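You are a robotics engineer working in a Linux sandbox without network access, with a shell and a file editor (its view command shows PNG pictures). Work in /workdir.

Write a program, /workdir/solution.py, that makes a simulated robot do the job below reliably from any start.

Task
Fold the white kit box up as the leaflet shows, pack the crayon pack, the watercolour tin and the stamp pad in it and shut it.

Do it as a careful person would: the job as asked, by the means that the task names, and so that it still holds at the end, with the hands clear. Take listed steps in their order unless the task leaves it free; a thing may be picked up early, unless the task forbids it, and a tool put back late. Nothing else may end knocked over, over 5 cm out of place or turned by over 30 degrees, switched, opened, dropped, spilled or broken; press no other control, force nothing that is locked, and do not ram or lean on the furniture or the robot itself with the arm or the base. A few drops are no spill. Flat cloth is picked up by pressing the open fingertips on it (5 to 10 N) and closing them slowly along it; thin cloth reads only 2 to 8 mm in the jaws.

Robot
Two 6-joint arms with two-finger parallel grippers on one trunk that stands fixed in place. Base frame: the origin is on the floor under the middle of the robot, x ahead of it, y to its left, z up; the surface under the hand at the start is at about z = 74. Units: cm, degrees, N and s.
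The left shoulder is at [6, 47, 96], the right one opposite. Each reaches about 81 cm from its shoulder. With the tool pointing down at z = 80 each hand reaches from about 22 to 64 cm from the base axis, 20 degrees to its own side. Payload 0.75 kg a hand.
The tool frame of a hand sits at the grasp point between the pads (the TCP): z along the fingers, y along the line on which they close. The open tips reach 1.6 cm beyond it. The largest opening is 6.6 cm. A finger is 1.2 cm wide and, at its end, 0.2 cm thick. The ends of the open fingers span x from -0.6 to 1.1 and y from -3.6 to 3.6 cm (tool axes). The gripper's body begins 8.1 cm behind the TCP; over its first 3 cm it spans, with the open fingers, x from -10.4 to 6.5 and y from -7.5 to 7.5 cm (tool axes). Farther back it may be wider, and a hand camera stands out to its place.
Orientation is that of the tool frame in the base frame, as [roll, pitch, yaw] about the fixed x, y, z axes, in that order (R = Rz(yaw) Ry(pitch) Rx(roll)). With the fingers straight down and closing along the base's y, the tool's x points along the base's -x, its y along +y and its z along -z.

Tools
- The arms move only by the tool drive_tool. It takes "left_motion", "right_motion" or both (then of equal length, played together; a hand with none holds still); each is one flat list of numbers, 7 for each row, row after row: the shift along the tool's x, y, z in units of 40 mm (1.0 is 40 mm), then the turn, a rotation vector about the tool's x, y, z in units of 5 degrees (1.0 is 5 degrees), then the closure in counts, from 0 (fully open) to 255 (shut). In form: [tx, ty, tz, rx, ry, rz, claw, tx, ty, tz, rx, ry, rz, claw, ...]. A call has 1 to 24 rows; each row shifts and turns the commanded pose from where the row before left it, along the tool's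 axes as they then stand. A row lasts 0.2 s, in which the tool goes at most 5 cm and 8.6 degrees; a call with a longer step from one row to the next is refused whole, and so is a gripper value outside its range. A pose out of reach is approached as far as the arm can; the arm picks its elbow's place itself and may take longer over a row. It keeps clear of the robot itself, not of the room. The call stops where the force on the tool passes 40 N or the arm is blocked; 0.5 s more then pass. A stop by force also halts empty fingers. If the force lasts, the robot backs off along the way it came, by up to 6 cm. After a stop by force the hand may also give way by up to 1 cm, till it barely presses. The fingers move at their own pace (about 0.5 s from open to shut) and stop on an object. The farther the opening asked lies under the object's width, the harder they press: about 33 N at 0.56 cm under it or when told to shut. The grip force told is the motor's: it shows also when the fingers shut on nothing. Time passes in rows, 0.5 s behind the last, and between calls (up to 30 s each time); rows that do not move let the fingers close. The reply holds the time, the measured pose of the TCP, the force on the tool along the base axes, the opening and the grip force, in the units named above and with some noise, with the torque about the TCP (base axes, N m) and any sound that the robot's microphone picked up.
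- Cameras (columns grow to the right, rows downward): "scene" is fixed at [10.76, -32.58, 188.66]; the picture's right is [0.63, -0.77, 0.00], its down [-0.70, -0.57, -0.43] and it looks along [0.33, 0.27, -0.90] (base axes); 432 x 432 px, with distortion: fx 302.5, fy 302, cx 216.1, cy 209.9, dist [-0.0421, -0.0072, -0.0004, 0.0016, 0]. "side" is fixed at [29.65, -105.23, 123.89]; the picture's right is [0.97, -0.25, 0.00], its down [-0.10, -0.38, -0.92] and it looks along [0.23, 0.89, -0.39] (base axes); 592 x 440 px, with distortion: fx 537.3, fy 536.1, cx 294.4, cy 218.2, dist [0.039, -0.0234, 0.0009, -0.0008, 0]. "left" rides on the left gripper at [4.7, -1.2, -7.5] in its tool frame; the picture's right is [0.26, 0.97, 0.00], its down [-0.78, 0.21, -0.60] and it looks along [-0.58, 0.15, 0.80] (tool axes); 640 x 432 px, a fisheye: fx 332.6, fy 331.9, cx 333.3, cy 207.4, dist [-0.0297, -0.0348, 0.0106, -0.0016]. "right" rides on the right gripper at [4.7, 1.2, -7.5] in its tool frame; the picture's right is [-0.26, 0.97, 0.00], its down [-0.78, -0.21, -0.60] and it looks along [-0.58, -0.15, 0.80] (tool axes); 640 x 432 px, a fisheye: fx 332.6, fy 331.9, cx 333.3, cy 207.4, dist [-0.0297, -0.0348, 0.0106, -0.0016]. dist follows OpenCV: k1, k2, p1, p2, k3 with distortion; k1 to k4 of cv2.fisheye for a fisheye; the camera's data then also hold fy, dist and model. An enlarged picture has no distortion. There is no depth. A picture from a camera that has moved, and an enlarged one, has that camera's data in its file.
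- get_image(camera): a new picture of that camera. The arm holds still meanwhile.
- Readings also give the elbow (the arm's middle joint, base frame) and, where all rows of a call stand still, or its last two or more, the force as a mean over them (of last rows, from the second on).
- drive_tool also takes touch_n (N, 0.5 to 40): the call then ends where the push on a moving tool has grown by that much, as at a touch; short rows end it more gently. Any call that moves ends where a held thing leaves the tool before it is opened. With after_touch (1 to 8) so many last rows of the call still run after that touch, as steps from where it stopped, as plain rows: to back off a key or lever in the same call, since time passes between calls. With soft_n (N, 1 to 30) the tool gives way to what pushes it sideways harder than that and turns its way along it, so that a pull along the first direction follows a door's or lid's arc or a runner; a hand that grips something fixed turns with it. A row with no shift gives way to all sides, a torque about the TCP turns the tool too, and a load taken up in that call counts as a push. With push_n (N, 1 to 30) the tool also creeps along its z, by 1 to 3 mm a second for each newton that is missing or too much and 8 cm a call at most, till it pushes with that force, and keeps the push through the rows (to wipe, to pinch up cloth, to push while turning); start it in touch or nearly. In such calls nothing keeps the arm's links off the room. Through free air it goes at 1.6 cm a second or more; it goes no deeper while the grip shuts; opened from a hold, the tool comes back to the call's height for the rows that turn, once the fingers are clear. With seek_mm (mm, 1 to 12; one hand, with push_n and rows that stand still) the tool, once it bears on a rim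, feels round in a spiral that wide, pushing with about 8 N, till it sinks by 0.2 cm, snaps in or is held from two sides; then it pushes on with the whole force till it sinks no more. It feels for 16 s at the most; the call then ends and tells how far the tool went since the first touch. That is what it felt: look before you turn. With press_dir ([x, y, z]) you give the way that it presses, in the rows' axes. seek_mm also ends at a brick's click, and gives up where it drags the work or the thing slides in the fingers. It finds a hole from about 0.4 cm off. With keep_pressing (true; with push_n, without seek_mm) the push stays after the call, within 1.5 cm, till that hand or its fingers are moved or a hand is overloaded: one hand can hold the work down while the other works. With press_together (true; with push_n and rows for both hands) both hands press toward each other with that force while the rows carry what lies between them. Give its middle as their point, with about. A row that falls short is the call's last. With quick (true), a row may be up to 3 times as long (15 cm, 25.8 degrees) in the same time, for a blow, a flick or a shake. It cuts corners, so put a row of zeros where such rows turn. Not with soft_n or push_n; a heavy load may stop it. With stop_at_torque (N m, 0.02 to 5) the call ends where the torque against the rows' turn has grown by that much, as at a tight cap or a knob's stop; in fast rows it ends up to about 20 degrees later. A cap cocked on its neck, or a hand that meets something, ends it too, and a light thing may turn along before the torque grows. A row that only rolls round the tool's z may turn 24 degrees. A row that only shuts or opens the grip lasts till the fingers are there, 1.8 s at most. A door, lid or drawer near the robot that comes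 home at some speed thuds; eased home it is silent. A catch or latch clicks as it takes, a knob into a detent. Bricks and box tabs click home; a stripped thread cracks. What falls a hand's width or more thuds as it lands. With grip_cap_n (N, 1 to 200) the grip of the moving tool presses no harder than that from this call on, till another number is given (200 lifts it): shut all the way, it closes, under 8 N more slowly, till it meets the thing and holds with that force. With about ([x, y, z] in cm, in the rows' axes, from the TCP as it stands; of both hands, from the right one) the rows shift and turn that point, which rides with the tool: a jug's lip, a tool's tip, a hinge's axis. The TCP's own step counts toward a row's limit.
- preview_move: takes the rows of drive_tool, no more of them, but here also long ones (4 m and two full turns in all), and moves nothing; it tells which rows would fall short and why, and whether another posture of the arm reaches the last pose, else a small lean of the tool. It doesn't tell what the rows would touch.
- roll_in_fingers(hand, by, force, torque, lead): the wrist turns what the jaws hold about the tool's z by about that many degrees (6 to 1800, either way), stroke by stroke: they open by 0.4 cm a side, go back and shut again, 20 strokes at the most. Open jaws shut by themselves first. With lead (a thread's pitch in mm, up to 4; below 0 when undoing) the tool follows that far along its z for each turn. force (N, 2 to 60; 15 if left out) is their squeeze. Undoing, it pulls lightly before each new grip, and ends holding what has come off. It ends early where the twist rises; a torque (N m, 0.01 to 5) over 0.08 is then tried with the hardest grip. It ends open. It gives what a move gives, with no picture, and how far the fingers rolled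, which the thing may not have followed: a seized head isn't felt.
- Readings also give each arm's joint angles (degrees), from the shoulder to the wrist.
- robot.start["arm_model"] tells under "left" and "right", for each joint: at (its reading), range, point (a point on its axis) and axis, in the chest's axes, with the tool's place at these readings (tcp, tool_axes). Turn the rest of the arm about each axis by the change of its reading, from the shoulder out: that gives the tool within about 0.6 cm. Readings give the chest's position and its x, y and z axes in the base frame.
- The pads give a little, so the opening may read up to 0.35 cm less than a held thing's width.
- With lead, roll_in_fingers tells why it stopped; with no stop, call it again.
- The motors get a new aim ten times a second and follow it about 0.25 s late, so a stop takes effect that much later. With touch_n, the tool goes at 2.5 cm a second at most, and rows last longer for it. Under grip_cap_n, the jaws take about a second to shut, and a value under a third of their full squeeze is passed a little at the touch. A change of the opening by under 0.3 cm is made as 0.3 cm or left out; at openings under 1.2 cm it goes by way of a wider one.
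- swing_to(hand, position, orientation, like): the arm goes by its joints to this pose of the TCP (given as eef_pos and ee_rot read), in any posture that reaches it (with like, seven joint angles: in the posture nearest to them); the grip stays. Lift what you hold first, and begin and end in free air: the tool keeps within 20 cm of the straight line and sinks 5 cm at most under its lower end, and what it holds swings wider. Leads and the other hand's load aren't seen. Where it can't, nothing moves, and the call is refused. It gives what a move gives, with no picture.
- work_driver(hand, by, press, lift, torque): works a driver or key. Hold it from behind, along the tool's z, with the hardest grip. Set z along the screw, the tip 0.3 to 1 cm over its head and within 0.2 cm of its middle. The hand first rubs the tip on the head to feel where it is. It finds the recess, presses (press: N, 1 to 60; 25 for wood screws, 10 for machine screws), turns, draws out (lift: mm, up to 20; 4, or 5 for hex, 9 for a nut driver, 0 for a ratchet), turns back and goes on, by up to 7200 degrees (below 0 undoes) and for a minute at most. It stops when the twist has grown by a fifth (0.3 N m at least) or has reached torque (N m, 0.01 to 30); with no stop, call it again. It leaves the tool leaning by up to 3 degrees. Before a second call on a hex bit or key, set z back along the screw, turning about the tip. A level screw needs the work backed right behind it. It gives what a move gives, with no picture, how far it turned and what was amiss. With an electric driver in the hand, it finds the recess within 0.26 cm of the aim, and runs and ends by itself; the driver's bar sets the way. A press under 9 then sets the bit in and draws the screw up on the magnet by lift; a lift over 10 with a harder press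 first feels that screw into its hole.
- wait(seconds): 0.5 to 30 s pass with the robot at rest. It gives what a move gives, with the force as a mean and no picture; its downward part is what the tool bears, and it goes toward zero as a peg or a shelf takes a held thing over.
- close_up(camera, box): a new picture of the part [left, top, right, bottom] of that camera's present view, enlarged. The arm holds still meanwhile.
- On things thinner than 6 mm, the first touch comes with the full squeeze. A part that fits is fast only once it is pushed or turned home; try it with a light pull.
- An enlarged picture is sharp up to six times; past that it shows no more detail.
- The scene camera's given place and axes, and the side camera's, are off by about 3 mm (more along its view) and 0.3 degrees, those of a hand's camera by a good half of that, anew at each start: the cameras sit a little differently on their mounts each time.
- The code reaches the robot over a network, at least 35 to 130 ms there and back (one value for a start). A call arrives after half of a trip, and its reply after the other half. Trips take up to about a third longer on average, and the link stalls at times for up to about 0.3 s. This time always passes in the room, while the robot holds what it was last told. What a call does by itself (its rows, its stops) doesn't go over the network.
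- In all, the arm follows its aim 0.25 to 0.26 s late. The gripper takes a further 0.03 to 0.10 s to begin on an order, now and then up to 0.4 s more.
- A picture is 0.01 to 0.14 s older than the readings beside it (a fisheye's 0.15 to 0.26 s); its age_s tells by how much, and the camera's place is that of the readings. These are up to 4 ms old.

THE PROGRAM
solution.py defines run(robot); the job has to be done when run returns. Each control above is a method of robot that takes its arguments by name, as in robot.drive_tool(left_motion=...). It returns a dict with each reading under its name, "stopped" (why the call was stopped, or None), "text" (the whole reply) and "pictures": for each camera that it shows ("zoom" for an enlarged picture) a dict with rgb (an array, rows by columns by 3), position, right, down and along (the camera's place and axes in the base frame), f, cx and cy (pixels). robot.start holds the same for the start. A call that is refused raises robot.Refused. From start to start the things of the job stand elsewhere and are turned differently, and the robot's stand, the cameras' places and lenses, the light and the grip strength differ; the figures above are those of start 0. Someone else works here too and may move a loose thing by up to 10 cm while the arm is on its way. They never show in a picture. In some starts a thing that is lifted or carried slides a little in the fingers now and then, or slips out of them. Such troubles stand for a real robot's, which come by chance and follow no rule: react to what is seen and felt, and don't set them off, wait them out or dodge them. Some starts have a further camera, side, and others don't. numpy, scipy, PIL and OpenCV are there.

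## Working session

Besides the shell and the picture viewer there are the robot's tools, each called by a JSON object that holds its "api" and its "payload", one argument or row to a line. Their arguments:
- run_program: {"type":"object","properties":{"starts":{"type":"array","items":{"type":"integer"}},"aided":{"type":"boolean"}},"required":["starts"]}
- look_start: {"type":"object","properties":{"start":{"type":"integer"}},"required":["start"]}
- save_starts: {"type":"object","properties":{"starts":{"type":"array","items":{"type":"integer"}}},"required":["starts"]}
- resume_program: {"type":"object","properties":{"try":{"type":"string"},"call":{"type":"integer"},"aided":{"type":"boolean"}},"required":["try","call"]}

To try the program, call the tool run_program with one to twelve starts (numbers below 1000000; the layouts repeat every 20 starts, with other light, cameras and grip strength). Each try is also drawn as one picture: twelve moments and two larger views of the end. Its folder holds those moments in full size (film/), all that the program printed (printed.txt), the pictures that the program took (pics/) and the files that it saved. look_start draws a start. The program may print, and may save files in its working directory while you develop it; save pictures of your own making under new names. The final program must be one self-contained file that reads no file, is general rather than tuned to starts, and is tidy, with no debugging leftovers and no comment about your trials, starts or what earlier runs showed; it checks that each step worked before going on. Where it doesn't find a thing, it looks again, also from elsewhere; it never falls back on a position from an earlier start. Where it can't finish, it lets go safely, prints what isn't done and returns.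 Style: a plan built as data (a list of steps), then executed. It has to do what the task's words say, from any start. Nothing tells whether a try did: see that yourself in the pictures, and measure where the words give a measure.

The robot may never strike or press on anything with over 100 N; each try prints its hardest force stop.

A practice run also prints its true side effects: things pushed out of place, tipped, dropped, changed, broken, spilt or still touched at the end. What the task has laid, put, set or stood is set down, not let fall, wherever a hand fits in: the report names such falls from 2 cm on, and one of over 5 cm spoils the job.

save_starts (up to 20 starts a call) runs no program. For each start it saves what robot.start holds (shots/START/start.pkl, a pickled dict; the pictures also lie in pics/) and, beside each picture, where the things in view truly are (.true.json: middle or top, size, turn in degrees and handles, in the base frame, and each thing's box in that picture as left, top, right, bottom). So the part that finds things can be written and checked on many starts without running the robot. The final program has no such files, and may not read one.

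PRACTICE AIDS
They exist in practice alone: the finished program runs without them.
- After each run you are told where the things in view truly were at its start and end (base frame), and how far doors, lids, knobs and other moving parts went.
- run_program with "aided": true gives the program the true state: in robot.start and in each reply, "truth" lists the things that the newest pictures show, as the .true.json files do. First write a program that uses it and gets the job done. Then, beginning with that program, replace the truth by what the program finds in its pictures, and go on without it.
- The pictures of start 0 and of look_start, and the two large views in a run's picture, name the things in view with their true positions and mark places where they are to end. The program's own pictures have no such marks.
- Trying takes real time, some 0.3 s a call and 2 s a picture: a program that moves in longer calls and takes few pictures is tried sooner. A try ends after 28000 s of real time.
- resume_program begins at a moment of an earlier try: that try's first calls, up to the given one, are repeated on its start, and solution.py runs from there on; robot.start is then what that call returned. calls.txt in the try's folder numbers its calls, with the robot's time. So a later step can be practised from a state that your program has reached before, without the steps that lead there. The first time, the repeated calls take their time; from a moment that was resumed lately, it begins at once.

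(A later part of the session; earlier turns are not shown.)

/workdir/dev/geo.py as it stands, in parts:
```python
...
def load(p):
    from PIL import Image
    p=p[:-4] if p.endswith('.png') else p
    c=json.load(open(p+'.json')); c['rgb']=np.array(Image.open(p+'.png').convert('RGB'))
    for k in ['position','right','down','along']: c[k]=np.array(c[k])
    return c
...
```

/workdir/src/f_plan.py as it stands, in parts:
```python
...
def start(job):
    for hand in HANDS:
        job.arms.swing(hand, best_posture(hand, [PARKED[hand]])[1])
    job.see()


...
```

```bash
cd /workdir
for s in 0 7 8; do echo "#### $s"; awk '/^== raise the front/{p=1} /^== mark 8/{p=0} p' runs/084_start$s/out.txt | sed 's/ up \[-*0\. *-*0\.\]//; s/up \[ 0\. -0\.\]//; s/roll_over: //' | cut -c1-200 | head -36; done
```

```text
#### 0
== raise the front wall
[295] 343s approach: [36.7 -3.4 74.5] th -25 up [0. 2.] lid=-3
[304] 348s take: [36.6 -3.  74.3] th -26 up [1. 0.] inner=50 | L [ 4.1 15.1  1.7] e[ 0.1 -0.  -0.4] F[ 3 -1  3] w0.18
[311] 360s approach: [37.2 -2.1 74.3] th 10 up [1. 0.] back=11 | L [ 4.4 15.2  1.4] e[ 0.1 -0.1 -0.1] F[ 0 -1  0] w0.18
[319] 364s raise_front: [37.2 -2.1 74.1] th 10 front=2 | L [ 4.4 15.2  1.6] e[ 0.1 -0.1 -0.1] F[1 0 0] w0.18 | R [-0.1 -1.   0.3] e[-0.   0.  -0.1] F[ 8  6 22] w0.0
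[330] 378s carry_out: [37.3 -2.3 74.1] th 9 front=46 near=71 far=72 | L [ 3.3 12.  10.7] e[-0.2 -0.  -0. ] F[-1  2 -5] w3.18 | R [-0.  -1.   0.3] e[ 0.  -0.1 -0.1] F[ 6  5 20] w0.0
== mark 7 call 330 t 378
== roll the inner wall over
[336] 388s approach: [37.3 -2.3 74.1] th 9  | R [-0.  -1.   0.3] e[ 0.  -0.1 -0.1] F[ 4  4 19] w0.0
[342] 390s [37.3 -2.3 74.1] th 9 front=71 inner=51 NFE=82 FFE=82 | L [5.6 9.2 8.3] e[ 0.1  0.  -0.3] F[-4  7  4] w0.0 | R [-0.1 -1.   0.4] e[-0.  -0.1 -0. ] F[ 6  3 20] w0.0
[347] 392s [37.3 -2.3 74.1] th 9 front=89 inner=60 NFE=96 FFE=96 | L [5.6 6.7 8.1] e[ 0.1  0.1 -0. ] F[-6  7  6] w0.0 | R [-0.1 -1.   0.4] e[-0.  -0.1 -0. ] F[ 4  3 20] w0.0
[352] 393s [37.3 -2.3 74.1] th 9  front=96 top=9 near=72 NFE=111 FFE=113 | L [5.7 5.5 7.7] e[0.2 0.1 0.5] F[-9 14 13] w0.0 | R [-0.1 -1.   0.3] e[-0.  -0.2 -0.1] F[ 4  3 20] w0.0
[357] 394s [37.3 -2.3 74.1] th 9 inner=63 | L [6.3 4.8 7.8] e[ 0.8 -0.2  1.4] F[-3  8 14] w0.0 | R [-0.  -1.   0.3] e[-0.  -0.2 -0. ] F[ 4  2 20] w0.0
[363] 399s [37.3 -2.3 74.2] th 9  inner=66 | L [5.6 5.4 7.5] e[ 0.1  0.3 -0.3] F[ 5 -2  8] w0.0 | R [-0.1 -1.   0.3] e[-0.  -0.2 -0. ] F[ 5  3 20] w0.0
[369] 404s [37.3 -2.3 74.1] th 9  inner=70 | L [5.6 5.3 7.4] e[ 0.1  0.2 -0.1] F[-3  4 18] w0.0 | R [-0.1 -1.   0.3] e[-0.  -0.2 -0.1] F[ 4  3 20] w0.0
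[374] 406s [37.3 -2.3 74.1] th 9   | L [5.6 5.3 7.4] e[ 0.1  0.2 -0.2] F[-1  4 17] w0.0
[381] 420s [37.3 -2.3 74.1] th 9  inner=78 near=78 far=77 | L [5.5 5.2 7.2] e[-0.   0.1 -0.4] F[-1  0 15] w0.0
[390] 426s [37.3 -2.2 74.1] th 8  inner=82 near=80 far=80 | L [5.3 4.8 6.9] e[-0.1 -0.1 -0.1] F[ 1 -2 18] w0.0 | R [-5.1  7.2  5.8] e[0.2 0.1 1.4] F[-2 -1 20] w5.58
[397] 430s [37.3 -1.6 74.1] th 7  inner=85 | L [5.  4.4 6.8] e[-0.2 -0.1 -0.1] F[-1  0 17] w0.0 | R [-5.1  7.1  5.7] e[0.4 0.4 2.3] F[ -9 -15  22] w5.08
[404] 434s [37.3 -1.1 74.1] th 6 inner=88 near=83 far=83 | L [4.9 3.9 6.5] e[-0.3 -0.2 -0.1] F[-3  0 18] w0.0 | R [-5.1  6.8  5.5] e[0.6 0.6 2.8] F[-10 -16  24] w4.32
[411] 438s [37.3 -0.2 74.1] th 6 top=7 inner=96 near=86 NFE=114 far=86 FFE=116 | L [4.7 3.  6. ] e[-0.3 -0.3 -0.2] F[-4  0 17] w0.0 | R [-5.   6.4  5.4] e[0.7 0.8 3.3] F[ -9 -18  26] w3.01
[418] 446s [37.3 -0.2 74.1] th 6  top=5 inner=108 near=90 NFE=109 far=91 FFE=111 | L [4.8 3.1 5.6] e[-0.3 -0.2 -0. ] F[-1  1 26] w0.0 | R [-5.1  7.   5.3] e[0.7 1.4 3.2] F[-2 -4 23] w1.84
[424] 452s [37.4 -0.3 74.1] th 8  top=12 inner=140 NFE=90 FFE=90 | L [4.6 3.  5.4] e[-0.4 -0.2 -0.1] F[-1 -3 24] w0.0 | R [-5.4  7.3  4. ] e[0.3 1.5 1.9] F[ 3  9 14] w1.5
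[431] 456s [37.4 -0.3 74.2] th 8  top=18 | L [4.6 2.9 5.4] e[-0.4 -0.3 -0. ] F[  6 -11  27] w0.0 | R [-5.5  7.3  3.9] e[0.3 1.5 1.9] F[ 3 10 15] w1.3
[437] 462s [37.6 -0.4 74.2] th 9 top=23 inner=135 | L [4.5 2.9 5.4] e[-0.4 -0.3 -0. ] F[ 2 -8 28] w0.0 | R [-5.7  7.2  3. ] e[0.1 1.2 0.9] F[2 8 9] w1.65
[444] 466s [37.6 -0.3 74.2] th 10 up [ 0. -1.] top=43 inner=128 | L [4.4 2.7 5.3] e[-0.5 -0.3 -0.1] F[  4 -12  27] w0.0 | R [-5.8  7.4  3. ] e[-0.   1.3  0.9] F[1 5 6] w1.12
[450] 471s [37.7 -0.4 74.3] th 11 up [-0. -1.] top=46 inner=121 near=87 far=87 | L [4.4 2.7 5.2] e[-0.5 -0.3 -0.1] F[ 1 -8 32] w0.0 | R [-5.8  7.2  2.5] e[-0.1  1.   0.4] F[-2  2  5] w1.51
[457] 475s [37.8 -0.4 74.4] th 12 up [-0. -2.] top=59 | L [4.3 2.5 5. ] e[-0.5 -0.3 -0.1] F[-1 -8 30] w0.0 | R [-5.9  7.6  2.5] e[-0.2  1.3  0.4] F[ 6 12  6] w0.82
[463] 480s [37.9 -0.5 74.5] th 13 up [-0. -3.] top=71 inner=103 | L [4.2 2.6 4.9] e[-0.6 -0.2 -0.1] F[-1 -7 31] w0.0 | R [-5.9  7.4  2.2] e[-0.2  0.9  0.2] F[3 9 4] w1.3
[470] 484s [38.  -0.5 74.5] th 13 up [ 0. -2.] inner=109 | L [4.2 2.6 4.9] e[-0.6 -0.3 -0. ] F[ -1 -11  33] w0.0 | R [-5.9  7.6  2.2] e[-0.2  1.   0.2] F[ 5 10  4] w0.85
  [471] TXT heard: click, click
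[476] 490s [38.  -0.5 74.8] th 14 up [-0. -4.] top=85 inner=96 | L [4.1 2.5 4.5] e[-0.7 -0.1 -0.2] F[-4 -7 35] w0.0 | R [-5.9  7.4  2. ] e[-0.2  0.8  0. ] F[-4 -2  1] w1.53
[483] 493s [38.2 -0.6 74.6] th 15 up [ 0. -3.]  | L [4.  2.5 4.7] e[-0.6 -0.2  0. ] F[-1 -8 34] w0.0 | R [-5.9  7.6  2. ] e[-0.2  0.8  0. ] F[1 4 5] w0.89
[496] 513s carry_out: [38.1 -0.2 74.1] th 15 
#### 7
== raise the front wall
[318] 364s approach: [37.9 -3.1 74.4] th -24 up [0. 2.] 
[327] 369s take: [37.8 -3.  74.5] th -25 up [1. 1.]  | L [ 4.1 15.2  1.4] e[ 0.1 -0.1 -0.3] F[-6  2  3] w0.23
[334] 381s approach: [37.4 -2.  74.2] th 9  | L [ 4.1 15.3  1.4] e[ 0.2 -0.1  0. ] F[ 2 -2  1] w0.19
[342] 385s raise_front: [37.4 -2.  74.1] th 9   | L [ 4.1 15.2  1.4] e[ 0.2 -0.1  0. ] F[2 0 2] w0.19 | R [-0.1 -1.   0.6] e[-0.1  0.1 -0.1] F[ 3  2 19] w0.0
[353] 400s carry_out: [37.5 -2.1 74.1] th 9 front=43 near=72 far=71 | L [ 4.1 11.6 10.5] e[-0.1 -0.2 -0.1] F[ 0  1 -5] w3.23 | R [-0.1 -0.9  0.6] e[-0.1  0.  -0.1] F[ 1 -2 24] w0.0
== mark 7 call 353 t 400
== roll the inner wall over
[359] 410s approach: [37.4 -2.1 74.1] th 9  | R [-0.1 -0.9  0.6] e[-0.1  0.  -0.1] F[ 1 -1 24] w0.0
[365] 413s [37.5 -2.1 74.1] th 9 front=62 inner=55 NFE=78 FFE=78 | L [5.5 9.2 8.4] e[ 0.   0.1 -0.2] F[-5  6  4] w0.0 | R [-0.1 -0.9  0.6] e[-0.1  0.  -0.1] F[ 2  0 23] w0.0
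[370] 414s [37.5 -2.1 74.1] th 9 front=78 top=6 inner=67 NFE=85 FFE=85 | L [5.5 6.6 7.9] e[ 0.  -0.  -0.2] F[-5  6  3] w0.0 | R [-0.1 -0.9  0.6] e[-0.1  0.  -0.1] F[ 1 -1 24] w0.0
[375] 416s [37.5 -2.1 74.1] th 9 front=90 NFE=101 FFE=102 | L [5.5 5.1 7.5] e[ 0.  -0.2  0.2] F[-7  7  7] w0.0 | R [-0.1 -0.9  0.6] e[-0.1  0.  -0.1] F[ 2  0 23] w0.0
[380] 417s [37.5 -2.1 74.2] th 9 front=96 NFE=111 FFE=112 | L [5.9 4.7 7.1] e[ 0.4 -0.4  0.6] F[-3  5 10] w0.0 | R [-0.1 -0.9  0.6] e[-0.1  0.  -0.1] F[ 1  0 22] w0.0
[386] 422s [37.5 -2.1 74.1] th 9 top=9 inner=70 NFE=114 FFE=115 | L [5.6 4.8 6.8] e[ 0.1 -0.2 -0.3] F[ 3 -1 16] w0.0 | R [-0.1 -1.   0.6] e[-0.1  0.  -0.1] F[ 2  0 24] w0.0
[392] 427s [37.4 -2.1 74.1] th 9 inner=74 | L [5.5 4.8 6.7] e[ 0.1 -0.2 -0.1] F[-4  3 17] w0.0 | R [-0.1 -0.9  0.6] e[-0.1  0.  -0.1] F[ 1  0 23] w0.0
[397] 429s [37.4 -2.1 74.1] th 9  | L [5.5 4.8 6.7] e[ 0.1 -0.3 -0.2] F[-2  3 17] w0.0
[404] 443s [37.4 -2.1 74.1] th 9 inner=81 near=79 far=79 | L [5.4 4.7 6.4] e[-0.1 -0.3 -0.4] F[-2  0 14] w0.0
[412] 448s [37.4 -1.9 74.1] th 8 inner=85 | L [5.4 4.6 6.3] e[-0.1 -0.3 -0.1] F[ 3 -4 16] w0.0 | R [-4.9  7.2  5.6] e[0.3 0.  1.2] F[-2 -1 17] w5.62
[419] 452s [37.4 -1.4 74.1] th 8 inner=88 near=83 far=83 | L [5.1 4.2 6. ] e[-0.2 -0.3 -0.1] F[-2 -1 19] w0.0 | R [-5.   7.   5.5] e[0.5 0.3 2.1] F[ -8 -12  21] w5.17
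[426] 456s [37.4 -0.8 74.1] th 6  inner=92 near=85 far=86 | L [4.9 3.7 5.6] e[-0.2 -0.3 -0.2] F[-2  0 17] w0.0 | R [-5.   6.8  5.3] e[0.6 0.6 2.6] F[ -9 -14  24] w4.41
[433] 460s [37.3 -0.1 74.1] th 5 inner=97 NFE=110 FFE=111 | L [4.8 3.1 5.3] e[-0.3 -0.3 -0. ] F[-2  4 21] w0.0 | R [-5.   6.4  5.3] e[0.8 0.9 3.2] F[ -9 -17  24] w2.96
[440] 465s [37.4 -0.2 74.2] th 6 inner=138 near=89 NFE=90 FFE=90 | L [4.6 3.1 5.2] e[-0.4 -0.3 -0. ] F[ 4 -7 25] w0.0 | R [-5.   7.5  5.3] e[0.7 1.7 3.2] F[ 0  1 20] w0.76
[446] 471s [37.4 -0.2 74.2] th 6  front=88 top=12 inner=117 near=86 far=86 | L [4.7 3.2 5.2] e[-0.4 -0.2 -0. ] F[ 1 -2 27] w0.0 | R [-5.   7.4  5.2] e[0.7 1.6 3.1] F[ 1  0 22] w1.48
[453] 475s [37.4 -0.2 74.3] th 7 up [ 0. -1.] front=90 top=7 inner=131 | L [4.7 3.  5.1] e[-0.4 -0.2 -0. ] F[-1 -5 28] w0.0 | R [-5.   7.4  5.3] e[0.7 1.7 3.2] F[-3 -3 20] w0.99
[459] 480s [37.4 -0.1 74.3] th 7 up [-0. -1.] top=12 | L [4.6 2.9 5. ] e[-0.5 -0.2 -0.1] F[ 2 -9 27] w0.0 | R [-5.1  7.1  4.5] e[0.6 1.4 2.5] F[ 0  1 16] w1.6
[466] 483s [37.4 -0.1 74.2] th 7 up [-0. -1.] top=14 | L [4.6 2.9 5.1] e[-0.5 -0.3  0. ] F[  6 -11  29] w0.0 | R [-5.1  7.2  4.5] e[0.6 1.5 2.4] F[-4 -4 16] w1.44
[472] 488s [37.4 -0.1 74.2] th 7 up [ 0. -1.]  | L [4.6 2.9 5.1] e[-0.5 -0.2  0. ] F[  4 -10  31] w0.0 | R [-5.1  7.2  4.5] e[0.6 1.5 2.4] F[-1  0 15] w1.37
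[479] 492s [37.4 -0.  74.2] th 7 up [ 0. -1.]  | L [4.6 2.9 5.1] e[-0.5 -0.2 -0. ] F[ 2 -9 31] w0.0 | R [-5.1  7.2  4.5] e[0.6 1.5 2.4] F[ 0  1 16] w1.33
[485] 498s [37.5 -0.  74.3] th 8 up [ 0. -1.] top=27 inner=129 | L [4.5 2.7 5. ] e[-0.6 -0.3 -0.1] F[  2 -10  29] w0.0 | R [-5.5  7.   3.1] e[0.2 1.3 1.1] F[-1  1  6] w1.79
[492] 502s [37.5 -0.  74.3] th 9 up [ 0. -1.] top=38 inner=127 | L [4.4 2.6 4.8] e[-0.7 -0.2 -0. ] F[  3 -12  32] w0.0 | R [-5.5  7.2  3.2] e[0.1 1.4 1.1] F[0 4 6] w1.41
[498] 507s [37.7 -0.1 74.6] th 10 up [ 0. -3.] top=42 inner=124 | L [4.3 2.6 4.7] e[-0.8 -0.2 -0.1] F[  1 -10  35] w0.0 | R [-5.5  7.2  2.4] e[0.1 1.1 0.4] F[3 9 5] w1.6
[505] 512s [37.9 -0.3 75. ] th 12 up [-0. -6.] top=60 inner=120 | L [4.1 2.4 4.3] e[-0.9 -0.2 -0.1] F[-5 -6 32] w0.0 | R [-5.5  7.6  2.4] e[0.  1.2 0.5] F[10 19  8] w0.91
[511] 517s [38.2 -0.4 75.2] th 14 up [ 0. -7.] top=70 inner=105 | L [3.9 2.4 4. ] e[-0.8 -0.1 -0.2] F[-1 -8 35] w0.0 | R [-5.6  7.4  2.1] e[-0.   0.7  0.1] F[-1  0  3] w1.44
[518] 522s [38.2 -0.5 75.2] th 15 up [-0. -7.] inner=108 | L [3.9 2.4 4. ] e[-0.9 -0.2 -0. ] F[-5 -6 34] w0.0 | R [-5.6  7.6  2.1] e[-0.   0.8  0.1] F[-3 -3  2] w1.03
  [519] TXT heard: click, click
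[524] 527s [38.3 -0.4 75.3] th 15 up [-0. -8.] top=87 inner=94 | L [3.9 2.4 3.8] e[-0.9 -0.2 -0.2] F[-4 -7 32] w0.0 | R [-5.6  7.5  1.8] e[-0.   0.6 -0.1] F[4 6 4] w1.48
#### 8
== raise the front wall
[294] 344s approach: [37.8 -2.9 74.5] th -23 up [-0.  2.] 
[303] 349s take: [37.8 -2.7 74.4] th -23 up [-0.  1.]  | L [ 3.9 15.3  1.5] e[-0.2  0.1 -0.4] F[ 2 -1  2] w0.18
[310] 360s approach: [38.5 -2.3 74.2] th 13 top=1 inner=49 | L [ 3.7 15.5  1.4] e[ 0.  -0.1  0. ] F[ 2 -2  0] w0.18
[318] 364s raise_front: [38.5 -2.3 74.1] th 13  | L [ 3.7 15.5  1.5] e[ 0.  -0.1  0. ] F[ 1 -2  1] w0.18 | R [ 0.2 -1.   0.1] e[ 0.2  0.  -0. ] F[ 6  6 17] w0.0
[329] 379s carry_out: [38.3 -2.3 74.1] th 13 front=38 top=4 inner=47 near=70 far=70 | R [ 0.2 -1.   0.1] e[-0.   0.1 -0.1] F[ 5  4 22] w0.0
== mark 7 call 329 t 379
== roll the inner wall over
[335] 389s approach: [38.3 -2.3 74.1] th 13  | R [ 0.2 -1.   0.1] e[-0.   0.  -0.1] F[ 4  4 22] w0.0
[341] 392s [38.3 -2.3 74.1] th 13  front=59 inner=55 NFE=76 FFE=77 | L [5.6 9.5 8.4] e[ 0.1  0.3 -0.2] F[-5  6  3] w0.0 | R [ 0.2 -1.   0.1] e[-0.   0.  -0.1] F[ 3  3 21] w0.0
[346] 394s [38.3 -2.3 74.1] th 13 front=74 top=7 inner=67 NFE=83 FFE=83 | L [5.6 6.9 8. ] e[ 0.1  0.2 -0.1] F[-4  7  4] w0.0 | R [ 0.2 -1.   0.1] e[-0.   0.  -0.1] F[ 3  3 21] w0.0
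[351] 395s [38.3 -2.3 74.1] th 13 front=85 NFE=96 FFE=96 | L [5.6 5.4 7.6] e[0.1 0.  0.3] F[-4  8  6] w0.0 | R [ 0.2 -1.   0.1] e[-0.  0. -0.] F[ 3  4 21] w0.0
[356] 396s [38.3 -2.3 74.1] th 13 front=94 near=72 NFE=110 far=72 FFE=110 | L [5.6 5.  7.1] e[ 0.2 -0.1  0.6] F[-4  7  8] w0.0 | R [ 0.2 -1.   0.1] e[-0.  0. -0.] F[ 3  3 21] w0.0
[362] 401s [38.3 -2.3 74.1] th 13 front=96 top=10 near=74 NFE=116 far=74 FFE=116 | L [5.3 5.3 6.6] e[-0.2  0.3 -0.4] F[ 3 -1 16] w0.0 | R [ 0.2 -1.   0.1] e[-0.   0.  -0.1] F[ 3  3 21] w0.0
[368] 406s [38.3 -2.3 74.1] th 13 inner=70 | L [5.4 5.3 6.6] e[-0.1  0.2 -0. ] F[-3  5 16] w0.0 | R [ 0.2 -1.   0.1] e[-0. -0. -0.] F[ 3  3 22] w0.0
[373] 408s [38.3 -2.3 74.1] th 13  | L [5.4 5.2 6.6] e[-0.1  0.2 -0. ] F[-2  4 16] w0.0
[380] 422s [38.3 -2.3 74.1] th 13 inner=75 | L [5.3 5.2 6.5] e[-0.2  0.1 -0.1] F[ 0  1 15] w0.0
[389] 428s [38.3 -2.2 74.1] th 13 inner=80 near=79 far=79 | L [5.1 5.  6.3] e[-0.3  0.1 -0.1] F[-1  0 17] w0.0 | R [-5.3  7.1  5.8] e[ 0.1 -0.   1.4] F[-10 -14  21] w5.58
[396] 431s [38.3 -1.4 74.1] th 11 inner=82 | L [4.6 4.5 6.2] e[-0.4  0.1 -0.1] F[-3  1 16] w0.0 | R [-5.3  6.9  5.8] e[0.4 0.5 2.4] F[-13 -17  23] w5.09
[403] 435s [38.4 -0.9 74.1] th 11 inner=86 near=82 far=82 | L [4.6 4.  6. ] e[-0.3  0.1 -0.1] F[-2  0 17] w0.0 | R [-5.4  6.6  5.6] e[0.5 0.6 2.9] F[-11 -15  26] w4.28
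[410] 439s [38.4 -0.3 74.1] th 10 inner=90 near=85 far=85 | L [4.3 3.5 5.6] e[-0.3  0.1 -0.2] F[-2  0 15] w0.0 | R [-5.3  6.6  5.5] e[0.8 1.  3.4] F[ -8 -11  26] w2.99
[417] 444s [38.5 -0.4 74.1] th 11 top=15 | L [4.2 3.5 5.4] e[-0.5  0.  -0.1] F[ 1 -5 19] w0.0 | R [-5.3  7.7  5.9] e[0.9 1.9 3.9] F[-4 -4 23] w0.0
[423] 449s [38.8  0.5 74.1] th 14 inner=92 near=89 far=88 | L [3.8 2.7 4.9] e[-0.6  0.3 -0.6] F[ 2 -5 18] w0.0 | R [-5.3  7.2  5.8] e[1.  1.8 3.7] F[ 1  3 26] w1.46
[430] 453s [38.9  0.5 74.3] th 15 up [ 0. -1.] front=88 top=71 inner=81 NFE=89 FFE=89 | L [3.6 2.5 4.4] e[-0.7  0.3 -0.3] F[-4  1 27] w0.0 | R [-5.7  5.7  2.4] e[0.6 0.3 0.4] F[ 1 -2  4] w0.0
[436] 458s [38.4  0.9 74.2] th 12  top=80 inner=72 | L [3.9 2.3 4.4] e[-0.7  0.3 -0.5] F[-2  0 26] w0.0 | R [-5.9  4.8  2.1] e[0.3 0.2 0. ] F[-4 -9  2] w1.39
[443] 462s [38.4  0.9 74.2] th 12 inner=63 | L [3.9 2.3 4.4] e[-0.7  0.2  0. ] F[-3  3 35] w0.0 | R [-5.9  4.8  1.9] e[ 0.3  0.2 -0.1] F[1 2 2] w0.0
[449] 467s [38.3  1.  74.2] th 11 inner=68 | L [3.9 2.2 4.3] e[-0.7  0.2  0. ] F[-4  3 35] w0.0 | R [-5.9  4.7  1.9] e[ 0.2  0.2 -0.2] F[-5 -9  3] w1.39
[456] 471s [38.3  1.  74.2] th 11 inner=60 | L [3.9 2.2 4.3] e[-0.7  0.2 -0. ] F[-7  4 35] w0.0 | R [-6.   4.7  1.8] e[ 0.1  0.2 -0.3] F[0 1 2] w0.0
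[462] 476s [38.3  1.  74.2] th 11 inner=67 | L [4.  2.1 4.3] e[-0.6  0.1 -0. ] F[-5  3 35] w0.0 | R [-6.   4.6  1.7] e[ 0.1  0.2 -0.3] F[-2 -6  2] w1.39
  [464] TXT stopped in row 1 (left hand): the force on the tool passed its limit at 40 N (the readings are from after the stop); the commanded pose is now the measured one
roll the inner wall over: stopped in row 1 (left hand): the force on the tool passed its limit at 40 N 
[477] 497s carry_out: [38.4  1.1 74.1] th 9 front=54 top=50 inner=50 near=78 NFE=79 FFE=79
[483] 505s approach: [38.4  1.1 74.1] th 9 far=78
[492] 511s take: [38.4  1.1 74.2] th 9  | L [10.  -0.   3.1] e[-0. -0. -0.] F[ 12 -10   2] w0.18
[502] 525s bring: [38.1 -2.  74.2] th 12 
[507] 530s approach: [38.1 -2.  74.2] th 12  | L [ 5.5 10.3  6.9] e[-0. -0. -0.] F[-4  5  4] w0.0
```

```bash
cd /workdir; f(){ awk "/^== $2/{p=1} /^== mark $3/{p=0} p" runs/084_start$1/out.txt | sed -E 's/ up \[ ?-?0\. +-?0\.\]//' | cut -c1-${5:-190} | head -$4; }; echo 0; f 0 "raise the lid" 99 48 170; echo 7; f 7 "raise the lid" 99 12; echo 1; f 1 "raise the near" 99 16; python3 - <<'E'
import pickle
s=pickle.load(open('/workdir/shots/0/start.pkl','rb'))
for h in ('left','right'): print([j['range'] for j in s['arm_model'][h]['joints']] if 'joints' in s['arm_model'][h] else s['arm_model'][h])
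E
```

```text
0
== raise the lid
[501] 517s approach: [38.1 -0.2 74.1] th 15 
[509] 521s take: [36.9 -0.4 75. ] th 17 up [2. 4.] lid=2 flap=34 | R [ -1.9 -29.4   7.8] e[-0.   0.1  0.2] F[ 7 -1  0] w0.2
[515] 527s approach: [39.9  1.1 74.3] th 5 up [-0.  1.]  | R [ -1.9 -29.3   7.9] e[-0.   0.1 -0.2] F[4 1 0] w0.2
[523] 531s raise_lid: [40.   0.6 76.2] th 5 up [ 0. 14.] lid=22 flap=30 | L [ -0.1 -10.7   1.8] e[-0.1 -0.3  0. ] F[ 10 -15  19] w0.0 | R [ -1.9 -26.6  12.5] e[-0.   0.1 
[529] 539s raise_lid: [40.   0.7 76.2] th 5 up [ 0. 15.] lid=86 flap=6 | L [ -0.2 -10.7   1.8] e[-0.2 -0.2 -0. ] F[ 4 -3 19] w0.0 | R [-2.3 -9.8 18.4] e[-0.5  0.3 -0.4] F
[537] 549s raise_lid: [39.2  1.  76.2] th 5 up [-0. 14.] lid=30 flap=8 | R [ -1.7 -25.8  14.1] e[ 0.1 -0.2 -0.1] F[1 0 1] w0.18
[544] 553s carry_out: [40.6 -1.9 74.1] th 14 flap=15
== mark 9 call 544 t 553
== fold the near wing
[550] 564s approach: [40.6 -1.9 74.1] th 14 
[558] 568s take: [40.9 -1.6 74.7] th 13 up [-2.  2.] lid=34 NW=5 | R [-11.  -20.4   9.4] e[0.4 0.2 0.5] F[0 0 1] w0.18
[564] 578s fold_lid_edge: [40.5 -4.3 80.7] th 14 up [ 0. 35.] lid=22 NW=115 | R [ -7.6 -20.1   9.6] e[ 0.4 -0.   0.1] F[-5  4  4] w0.18
[571] 584s carry_out: [40.8 -0.5 74.1] th 10 lid=29 NW=65 | R [-11.  -22.9  13. ] e[-0. -0.  0.] F[ 5  3 -3] w2.48
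== mark 10 call 571 t 584
== fold the flap
[577] 591s approach: [40.8 -0.5 74.1] th 10 
[585] 596s take: [39.9 -0.4 74.7] th 13 up [2. 2.] flap=18 | R [ -2.  -25.2  14. ] e[ 0.   0.1 -0.3] F[1 0 3] w0.18
[591] 603s fold_lid_edge: [41.9 -0.7 79.7] th 1 up [ 1. 30.] lid=19 flap=113 | R [ -2.3 -24.5  11. ] e[ 0.1  0.  -0. ] F[-4 -3  4] w0.18
[598] 609s carry_out: [42.2 -1.8 74.1] th -25 back=21 lid=29 flap=58 | R [ -2.2 -23.5  15.3] e[ 0.1  0.1 -0.1] F[ 0  0 -5] w2.48
== mark 11 call 598 t 609
== fold the far wing
  [600] TXT right hand out of reach, approached as far as the arm can: row 5 (row 5: joint 6 at its end (1 is at the shoulder); short by 0.4 cm and 2.0 degrees)
fold the far wing: a pose is out of reach
letting go: a way is beyond the right arm's joints
[607] 627s carry_out: [42.2 -1.8 74.1] th -25 back=18
[613] 637s approach: [42.2 -1.8 74.2] th -25 
[621] 642s take: [41.7 -1.8 74.8] th -23 up [2. 3.] back=16 lid=32 FW=10 | R [ 11.3 -17.7   7.3] e[-0.1  0.1  0.1] F[-1 -1  0] w0.2
[628] 653s fold_lid_edge: [40.9 -0.3 79.6] th -23 up [ 2. 29.] lid=16 FW=109 | R [  8.9 -18.5   7.1] e[0.1 0.3 0.2] F[1 2 2] w0.18
[635] 660s carry_out: [40.5  0.8 74.1] th -10 lid=28 FW=62 | R [ 11.1 -19.7  10.6] e[-0.  -0.1 -0. ] F[-1  0 -4] w2.48
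== mark 12 call 635 t 660
== flatten the wings
[640] 665s approach: [40.5  0.8 74.1] th -10  | R [ 11.3 -19.7  10.9] e[ 0.1 -0.1  0.2] F[ 2  1 -4] w2.48
[650] 677s approach: [40.5  0.5 76.2] th -10 up [ 0. 15.]  | L [  0.  -11.1   1.9] e[-0.  -0.2  0. ] F[ 9 -6 17] w0.0
[662] 696s flatten_wings: [39.8  1.3 76.2] th -2 up [ 0. 15.] lid=6 flap=64 NW=73 | L [ -0.1 -11.2   1.9] e[ 0.5  0.3 -0.1] F[ 6  1 19] w0.0
[669] 709s approach: [39.8  1.3 76.2] th -2 up [ 0. 15.]  | L [ -0.1 -11.2   1.9] e[ 0.5  0.3 -0.2] F[ 4  3 18] w0.0
[681] 729s flatten_wings: [39.8  1.3 76.2] th -2 up [-0. 15.]  | L [ -0.1 -11.2   1.9] e[ 0.5  0.3 -0.2] F[ 4  2 18] w0.0
[690] 742s carry_out: [39.8  1.6 74.1] th -2 lid=8
[695] 746s approach: [39.8  1.6 74.1] th -2 
[704] 753s approach: [39.8  1.3 76.3] th -3 up [-0. 15.]  | L [ -0.  -11.1   1.8] e[-0.  -0.1 -0. ] F[ 8 -7 18] w0.0
[716] 774s flatten_wings: [39.8  1.3 76.3] th -3 up [-0. 15.] lid=5 | L [ -0.  -11.    1.8] e[-0.1 -0.1  0. ] F[ 8 -5 17] w0.0
[722] 781s approach: [39.8  1.3 76.3] th -3 up [-0. 15.]  | L [ -0.  -11.    1.8] e[-0.1 -0.  -0. ] F[ 5 -3 17] w0.0
[734] 800s flatten_wings: [39.7  1.4 76.3] th -3 up [-0. 15.]  | L [ -0.1 -11.    1.8] e[-0.1 -0.  -0.1] F[ 5 -2 18] w0.0
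[743] 813s carry_out: [39.8  1.7 74.1] th -2 lid=8
[748] 818s approach: [39.7  1.7 74.1] th -3 
[757] 825s approach: [39.8  1.4 76.2] th -3 up [-0. 15.]  | L [ -0.1 -11.2   1.8] e[-0.  -0.3  0. ] F[ 11 -10  18] w0.0
[769] 844s flatten_wings: [39.7  1.4 76.2] th -3 up [-0. 15.] lid=5 | L [ -0.1 -11.1   1.8] e[-0.1 -0.2  0. ] F[ 6 -5 17] w0.0
[775] 852s approach: [39.7  1.4 76.2] th -3 up [-0. 15.]  | L [ -0.1 -11.1   1.8] e[-0.1 -0.2  0. ] F[ 6 -3 17] w0.0
7
== raise the lid
[549] 554s approach: [38.4  0.1 74.1] th 16 
[558] 560s take: [37.8 -0.1 74.6] th 17 up [0. 3.] lid=2 flap=33 | R [ -2.  -28.9   9. ] e[-0.1  0.1  0.4] F[ 7 -1  0] w0.23
[564] 566s approach: [40.4  1.  74.2] th 4  | R [ -2.  -28.8   9.1] e[ 0.   0.1 -0. ] F[5 0 0] w0.23
[573] 571s raise_lid: [40.5  0.5 76.4] th 4 up [-0. 16.] lid=24 flap=28 | L [ -0.  -10.6   1.4] e[-0.  -0.1 -0. ] F[-2  4 18] w0.0 | R [ -2.  -25.1  14.3] e[-0.1  0.3 -0.2] F[ 5  2 -4] w0.23
[579] 579s raise_lid: [40.5  0.4 76.7] th 4 up [-0. 18.] lid=87 flap=6 | L [ -0.  -10.6   1.4] e[ 0.  -0.1 -0.1] F[-1  5 20] w0.0 | R [-3.2 -8.5 18. ] e[-1.1  0.4 -0.8] F[-16  -8   1] w0.19
[587] 590s raise_lid: [39.1  1.  76.7] th 4 up [ 0. 18.] lid=29 | R [ -1.5 -24.8  15.2] e[ 0.2 -0.3  0.1] F[1 0 2] w0.19
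[594] 594s carry_out: [41.4 -2.  74.1] th 14 lid=34 flap=16
== mark 9 call 594 t 594
== fold the near wing
[601] 608s approach: [41.4 -2.  74.1] th 14 
fold the near wing: a way is beyond the right arm's joints
1
== raise the near side wall
[91] 73s approach: [39.8 -2.2 74.2] th 13 
[99] 77s take: [40.  -1.9 74.2] th 14 top=1 inner=56 | L [-5.9 14.7  1.6] e[ 0.1 -0.3 -0.1] F[-1  3  3] w0.22
[104] 80s raise_side: [44.4 -6.4 83.3] th 11 up [-39.   0.] inner=51 | L [-5.4 15.8  0.8] e[ 0.3  0.1 -0.1] F[-7  6 -5] w0.19
[110] 88s approach: [44.4 -6.5 83.3] th 10 up [-39.   0.]  | L [-5.4 15.7  0.9] e[ 0.3 -0.1  0.1] F[-4  3 -3] w0.19
[118] 93s take: [44.1 -6.5 82.9] th 10 up [-38.  -0.] front=7 inner=45 near=3 | L [-5.4 15.6  1.7] e[ 0.3 -0.1 -0.1] F[-2  1 -1] w0.19 | R [-10.9  -0.9   0.8] e[0.1 0.1 0.1] F[-4 -5  0] w0.2
[126] 102s raise_side: [44.2 -6.4 83. ] th 11 up [-37.  -2.] front=1 | R [-10.9  -1.    0.8] e[0.1 0.2 0.1] F[-2 -2 -1] w0.19
[131] 105s raise_side: [ 40.  -16.3  74.4] th 1 up [-0.  2.] back=2 near=87 | R [-9.5 -1.4  1.6] e[ 0.2  0.1 -0. ] F[0 1 3] w0.19
[142] 123s carry_out: [ 40.9 -12.8  74.2] th 9 near=78 NBE=-1
== mark 2 call 142 t 123
== raise the far side wall
[149] 133s approach: [ 40.9 -12.8  74.2] th 9 
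[157] 138s take: [ 41.8 -13.4  74.7] th 12 up [-3.  0.]  | L [ 6.  15.6  1.2] e[ 0.1 -0.2  0. ] F[-3  3  3] w0.19
  [158] TXT left hand out of reach, approached as far as the arm can: row 13 (row 13: the arm can't take that pose from this posture; short by 0.4 cm and 1.0 degrees)
raise the far side wall: a pose is out of reach
[169] 158s carry_out: [ 39.7 -15.2  74.2] th 10 
{'at': [23.82, -13.27, 0.0, 104.8, -0.04, 89.1, 23.7], 'range': [[-175.0, 175.0], [-104.0, 70.0], [0.0, 0.0], [2.0, 178.0], [-175.0, 175.0], [-105.0, 126.0], [-175.0, 175.0]], 'point': [[6.0, 47.0, -4.8], [6.0, 47.0, 0.0], [6.0, 47.0, 0.0], [5.0, 47.44, 30.57], [23.29, 39.37, 30.03], [32.43, 35.33, 29.77], [32.33, 35.38, 19.29]], 'axis': [[0.0, 0.0, -1.0], [0.4039, 0.9148, 0.0], [0.0, 0.0, 0.0], [0.4039, 0.9148, 0.0], [-0.9145, 0.4037, 0.0266], [0.4039, 0.9148, 0.0007], [0.0096, -0.005, 0.9999]], 'slides': [False, False, False, False, False, False, False], 'tcp': [32.25, 35.43, 9.8], 'tool_axes': [[-1.0, 0.0013, 0.0089], [0.0013, 1.0, 0.005], [-0.0088, 0.005, -0.9999]]}
{'at': [63.88, 35.97, 0.0, 58.32, 0.04, 86.58, 63.79], 'range': [[-175.0, 175.0], [-104.0, 70.0], [0.0, 0.0], [2.0, 178.0], [-175.0, 175.0], [-105.0, 126.0], [-175.0, 175.0]], 'point': [[6.0, -47.0, -4.81], [6.0, -47.0, 0.0], [6.0, -47.0, 0.0], [15.88, -26.85, 20.78], [24.66, -8.94, 19.29], [29.05, 0.01, 18.54], [28.97, -0.13, 8.06]], 'axis': [[0.0, 0.0, 1.0], [-0.8979, 0.4402, 0.0], [0.0, 0.0, 0.0], [-0.8979, 0.4402, 0.0], [0.439, 0.8954, -0.0748], [-0.8979, 0.4403, 0.0006], [-0.0073, -0.0134, -0.9999]], 'slides': [False, False, False, False, False, False, False], 'tcp': [28.91, -0.26, -1.43], 'tool_axes': [[-1.0, -0.0008, 0.0065], [-0.0008, 0.9999, -0.0134], [-0.0065, -0.0134, -0.9999]]}
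```

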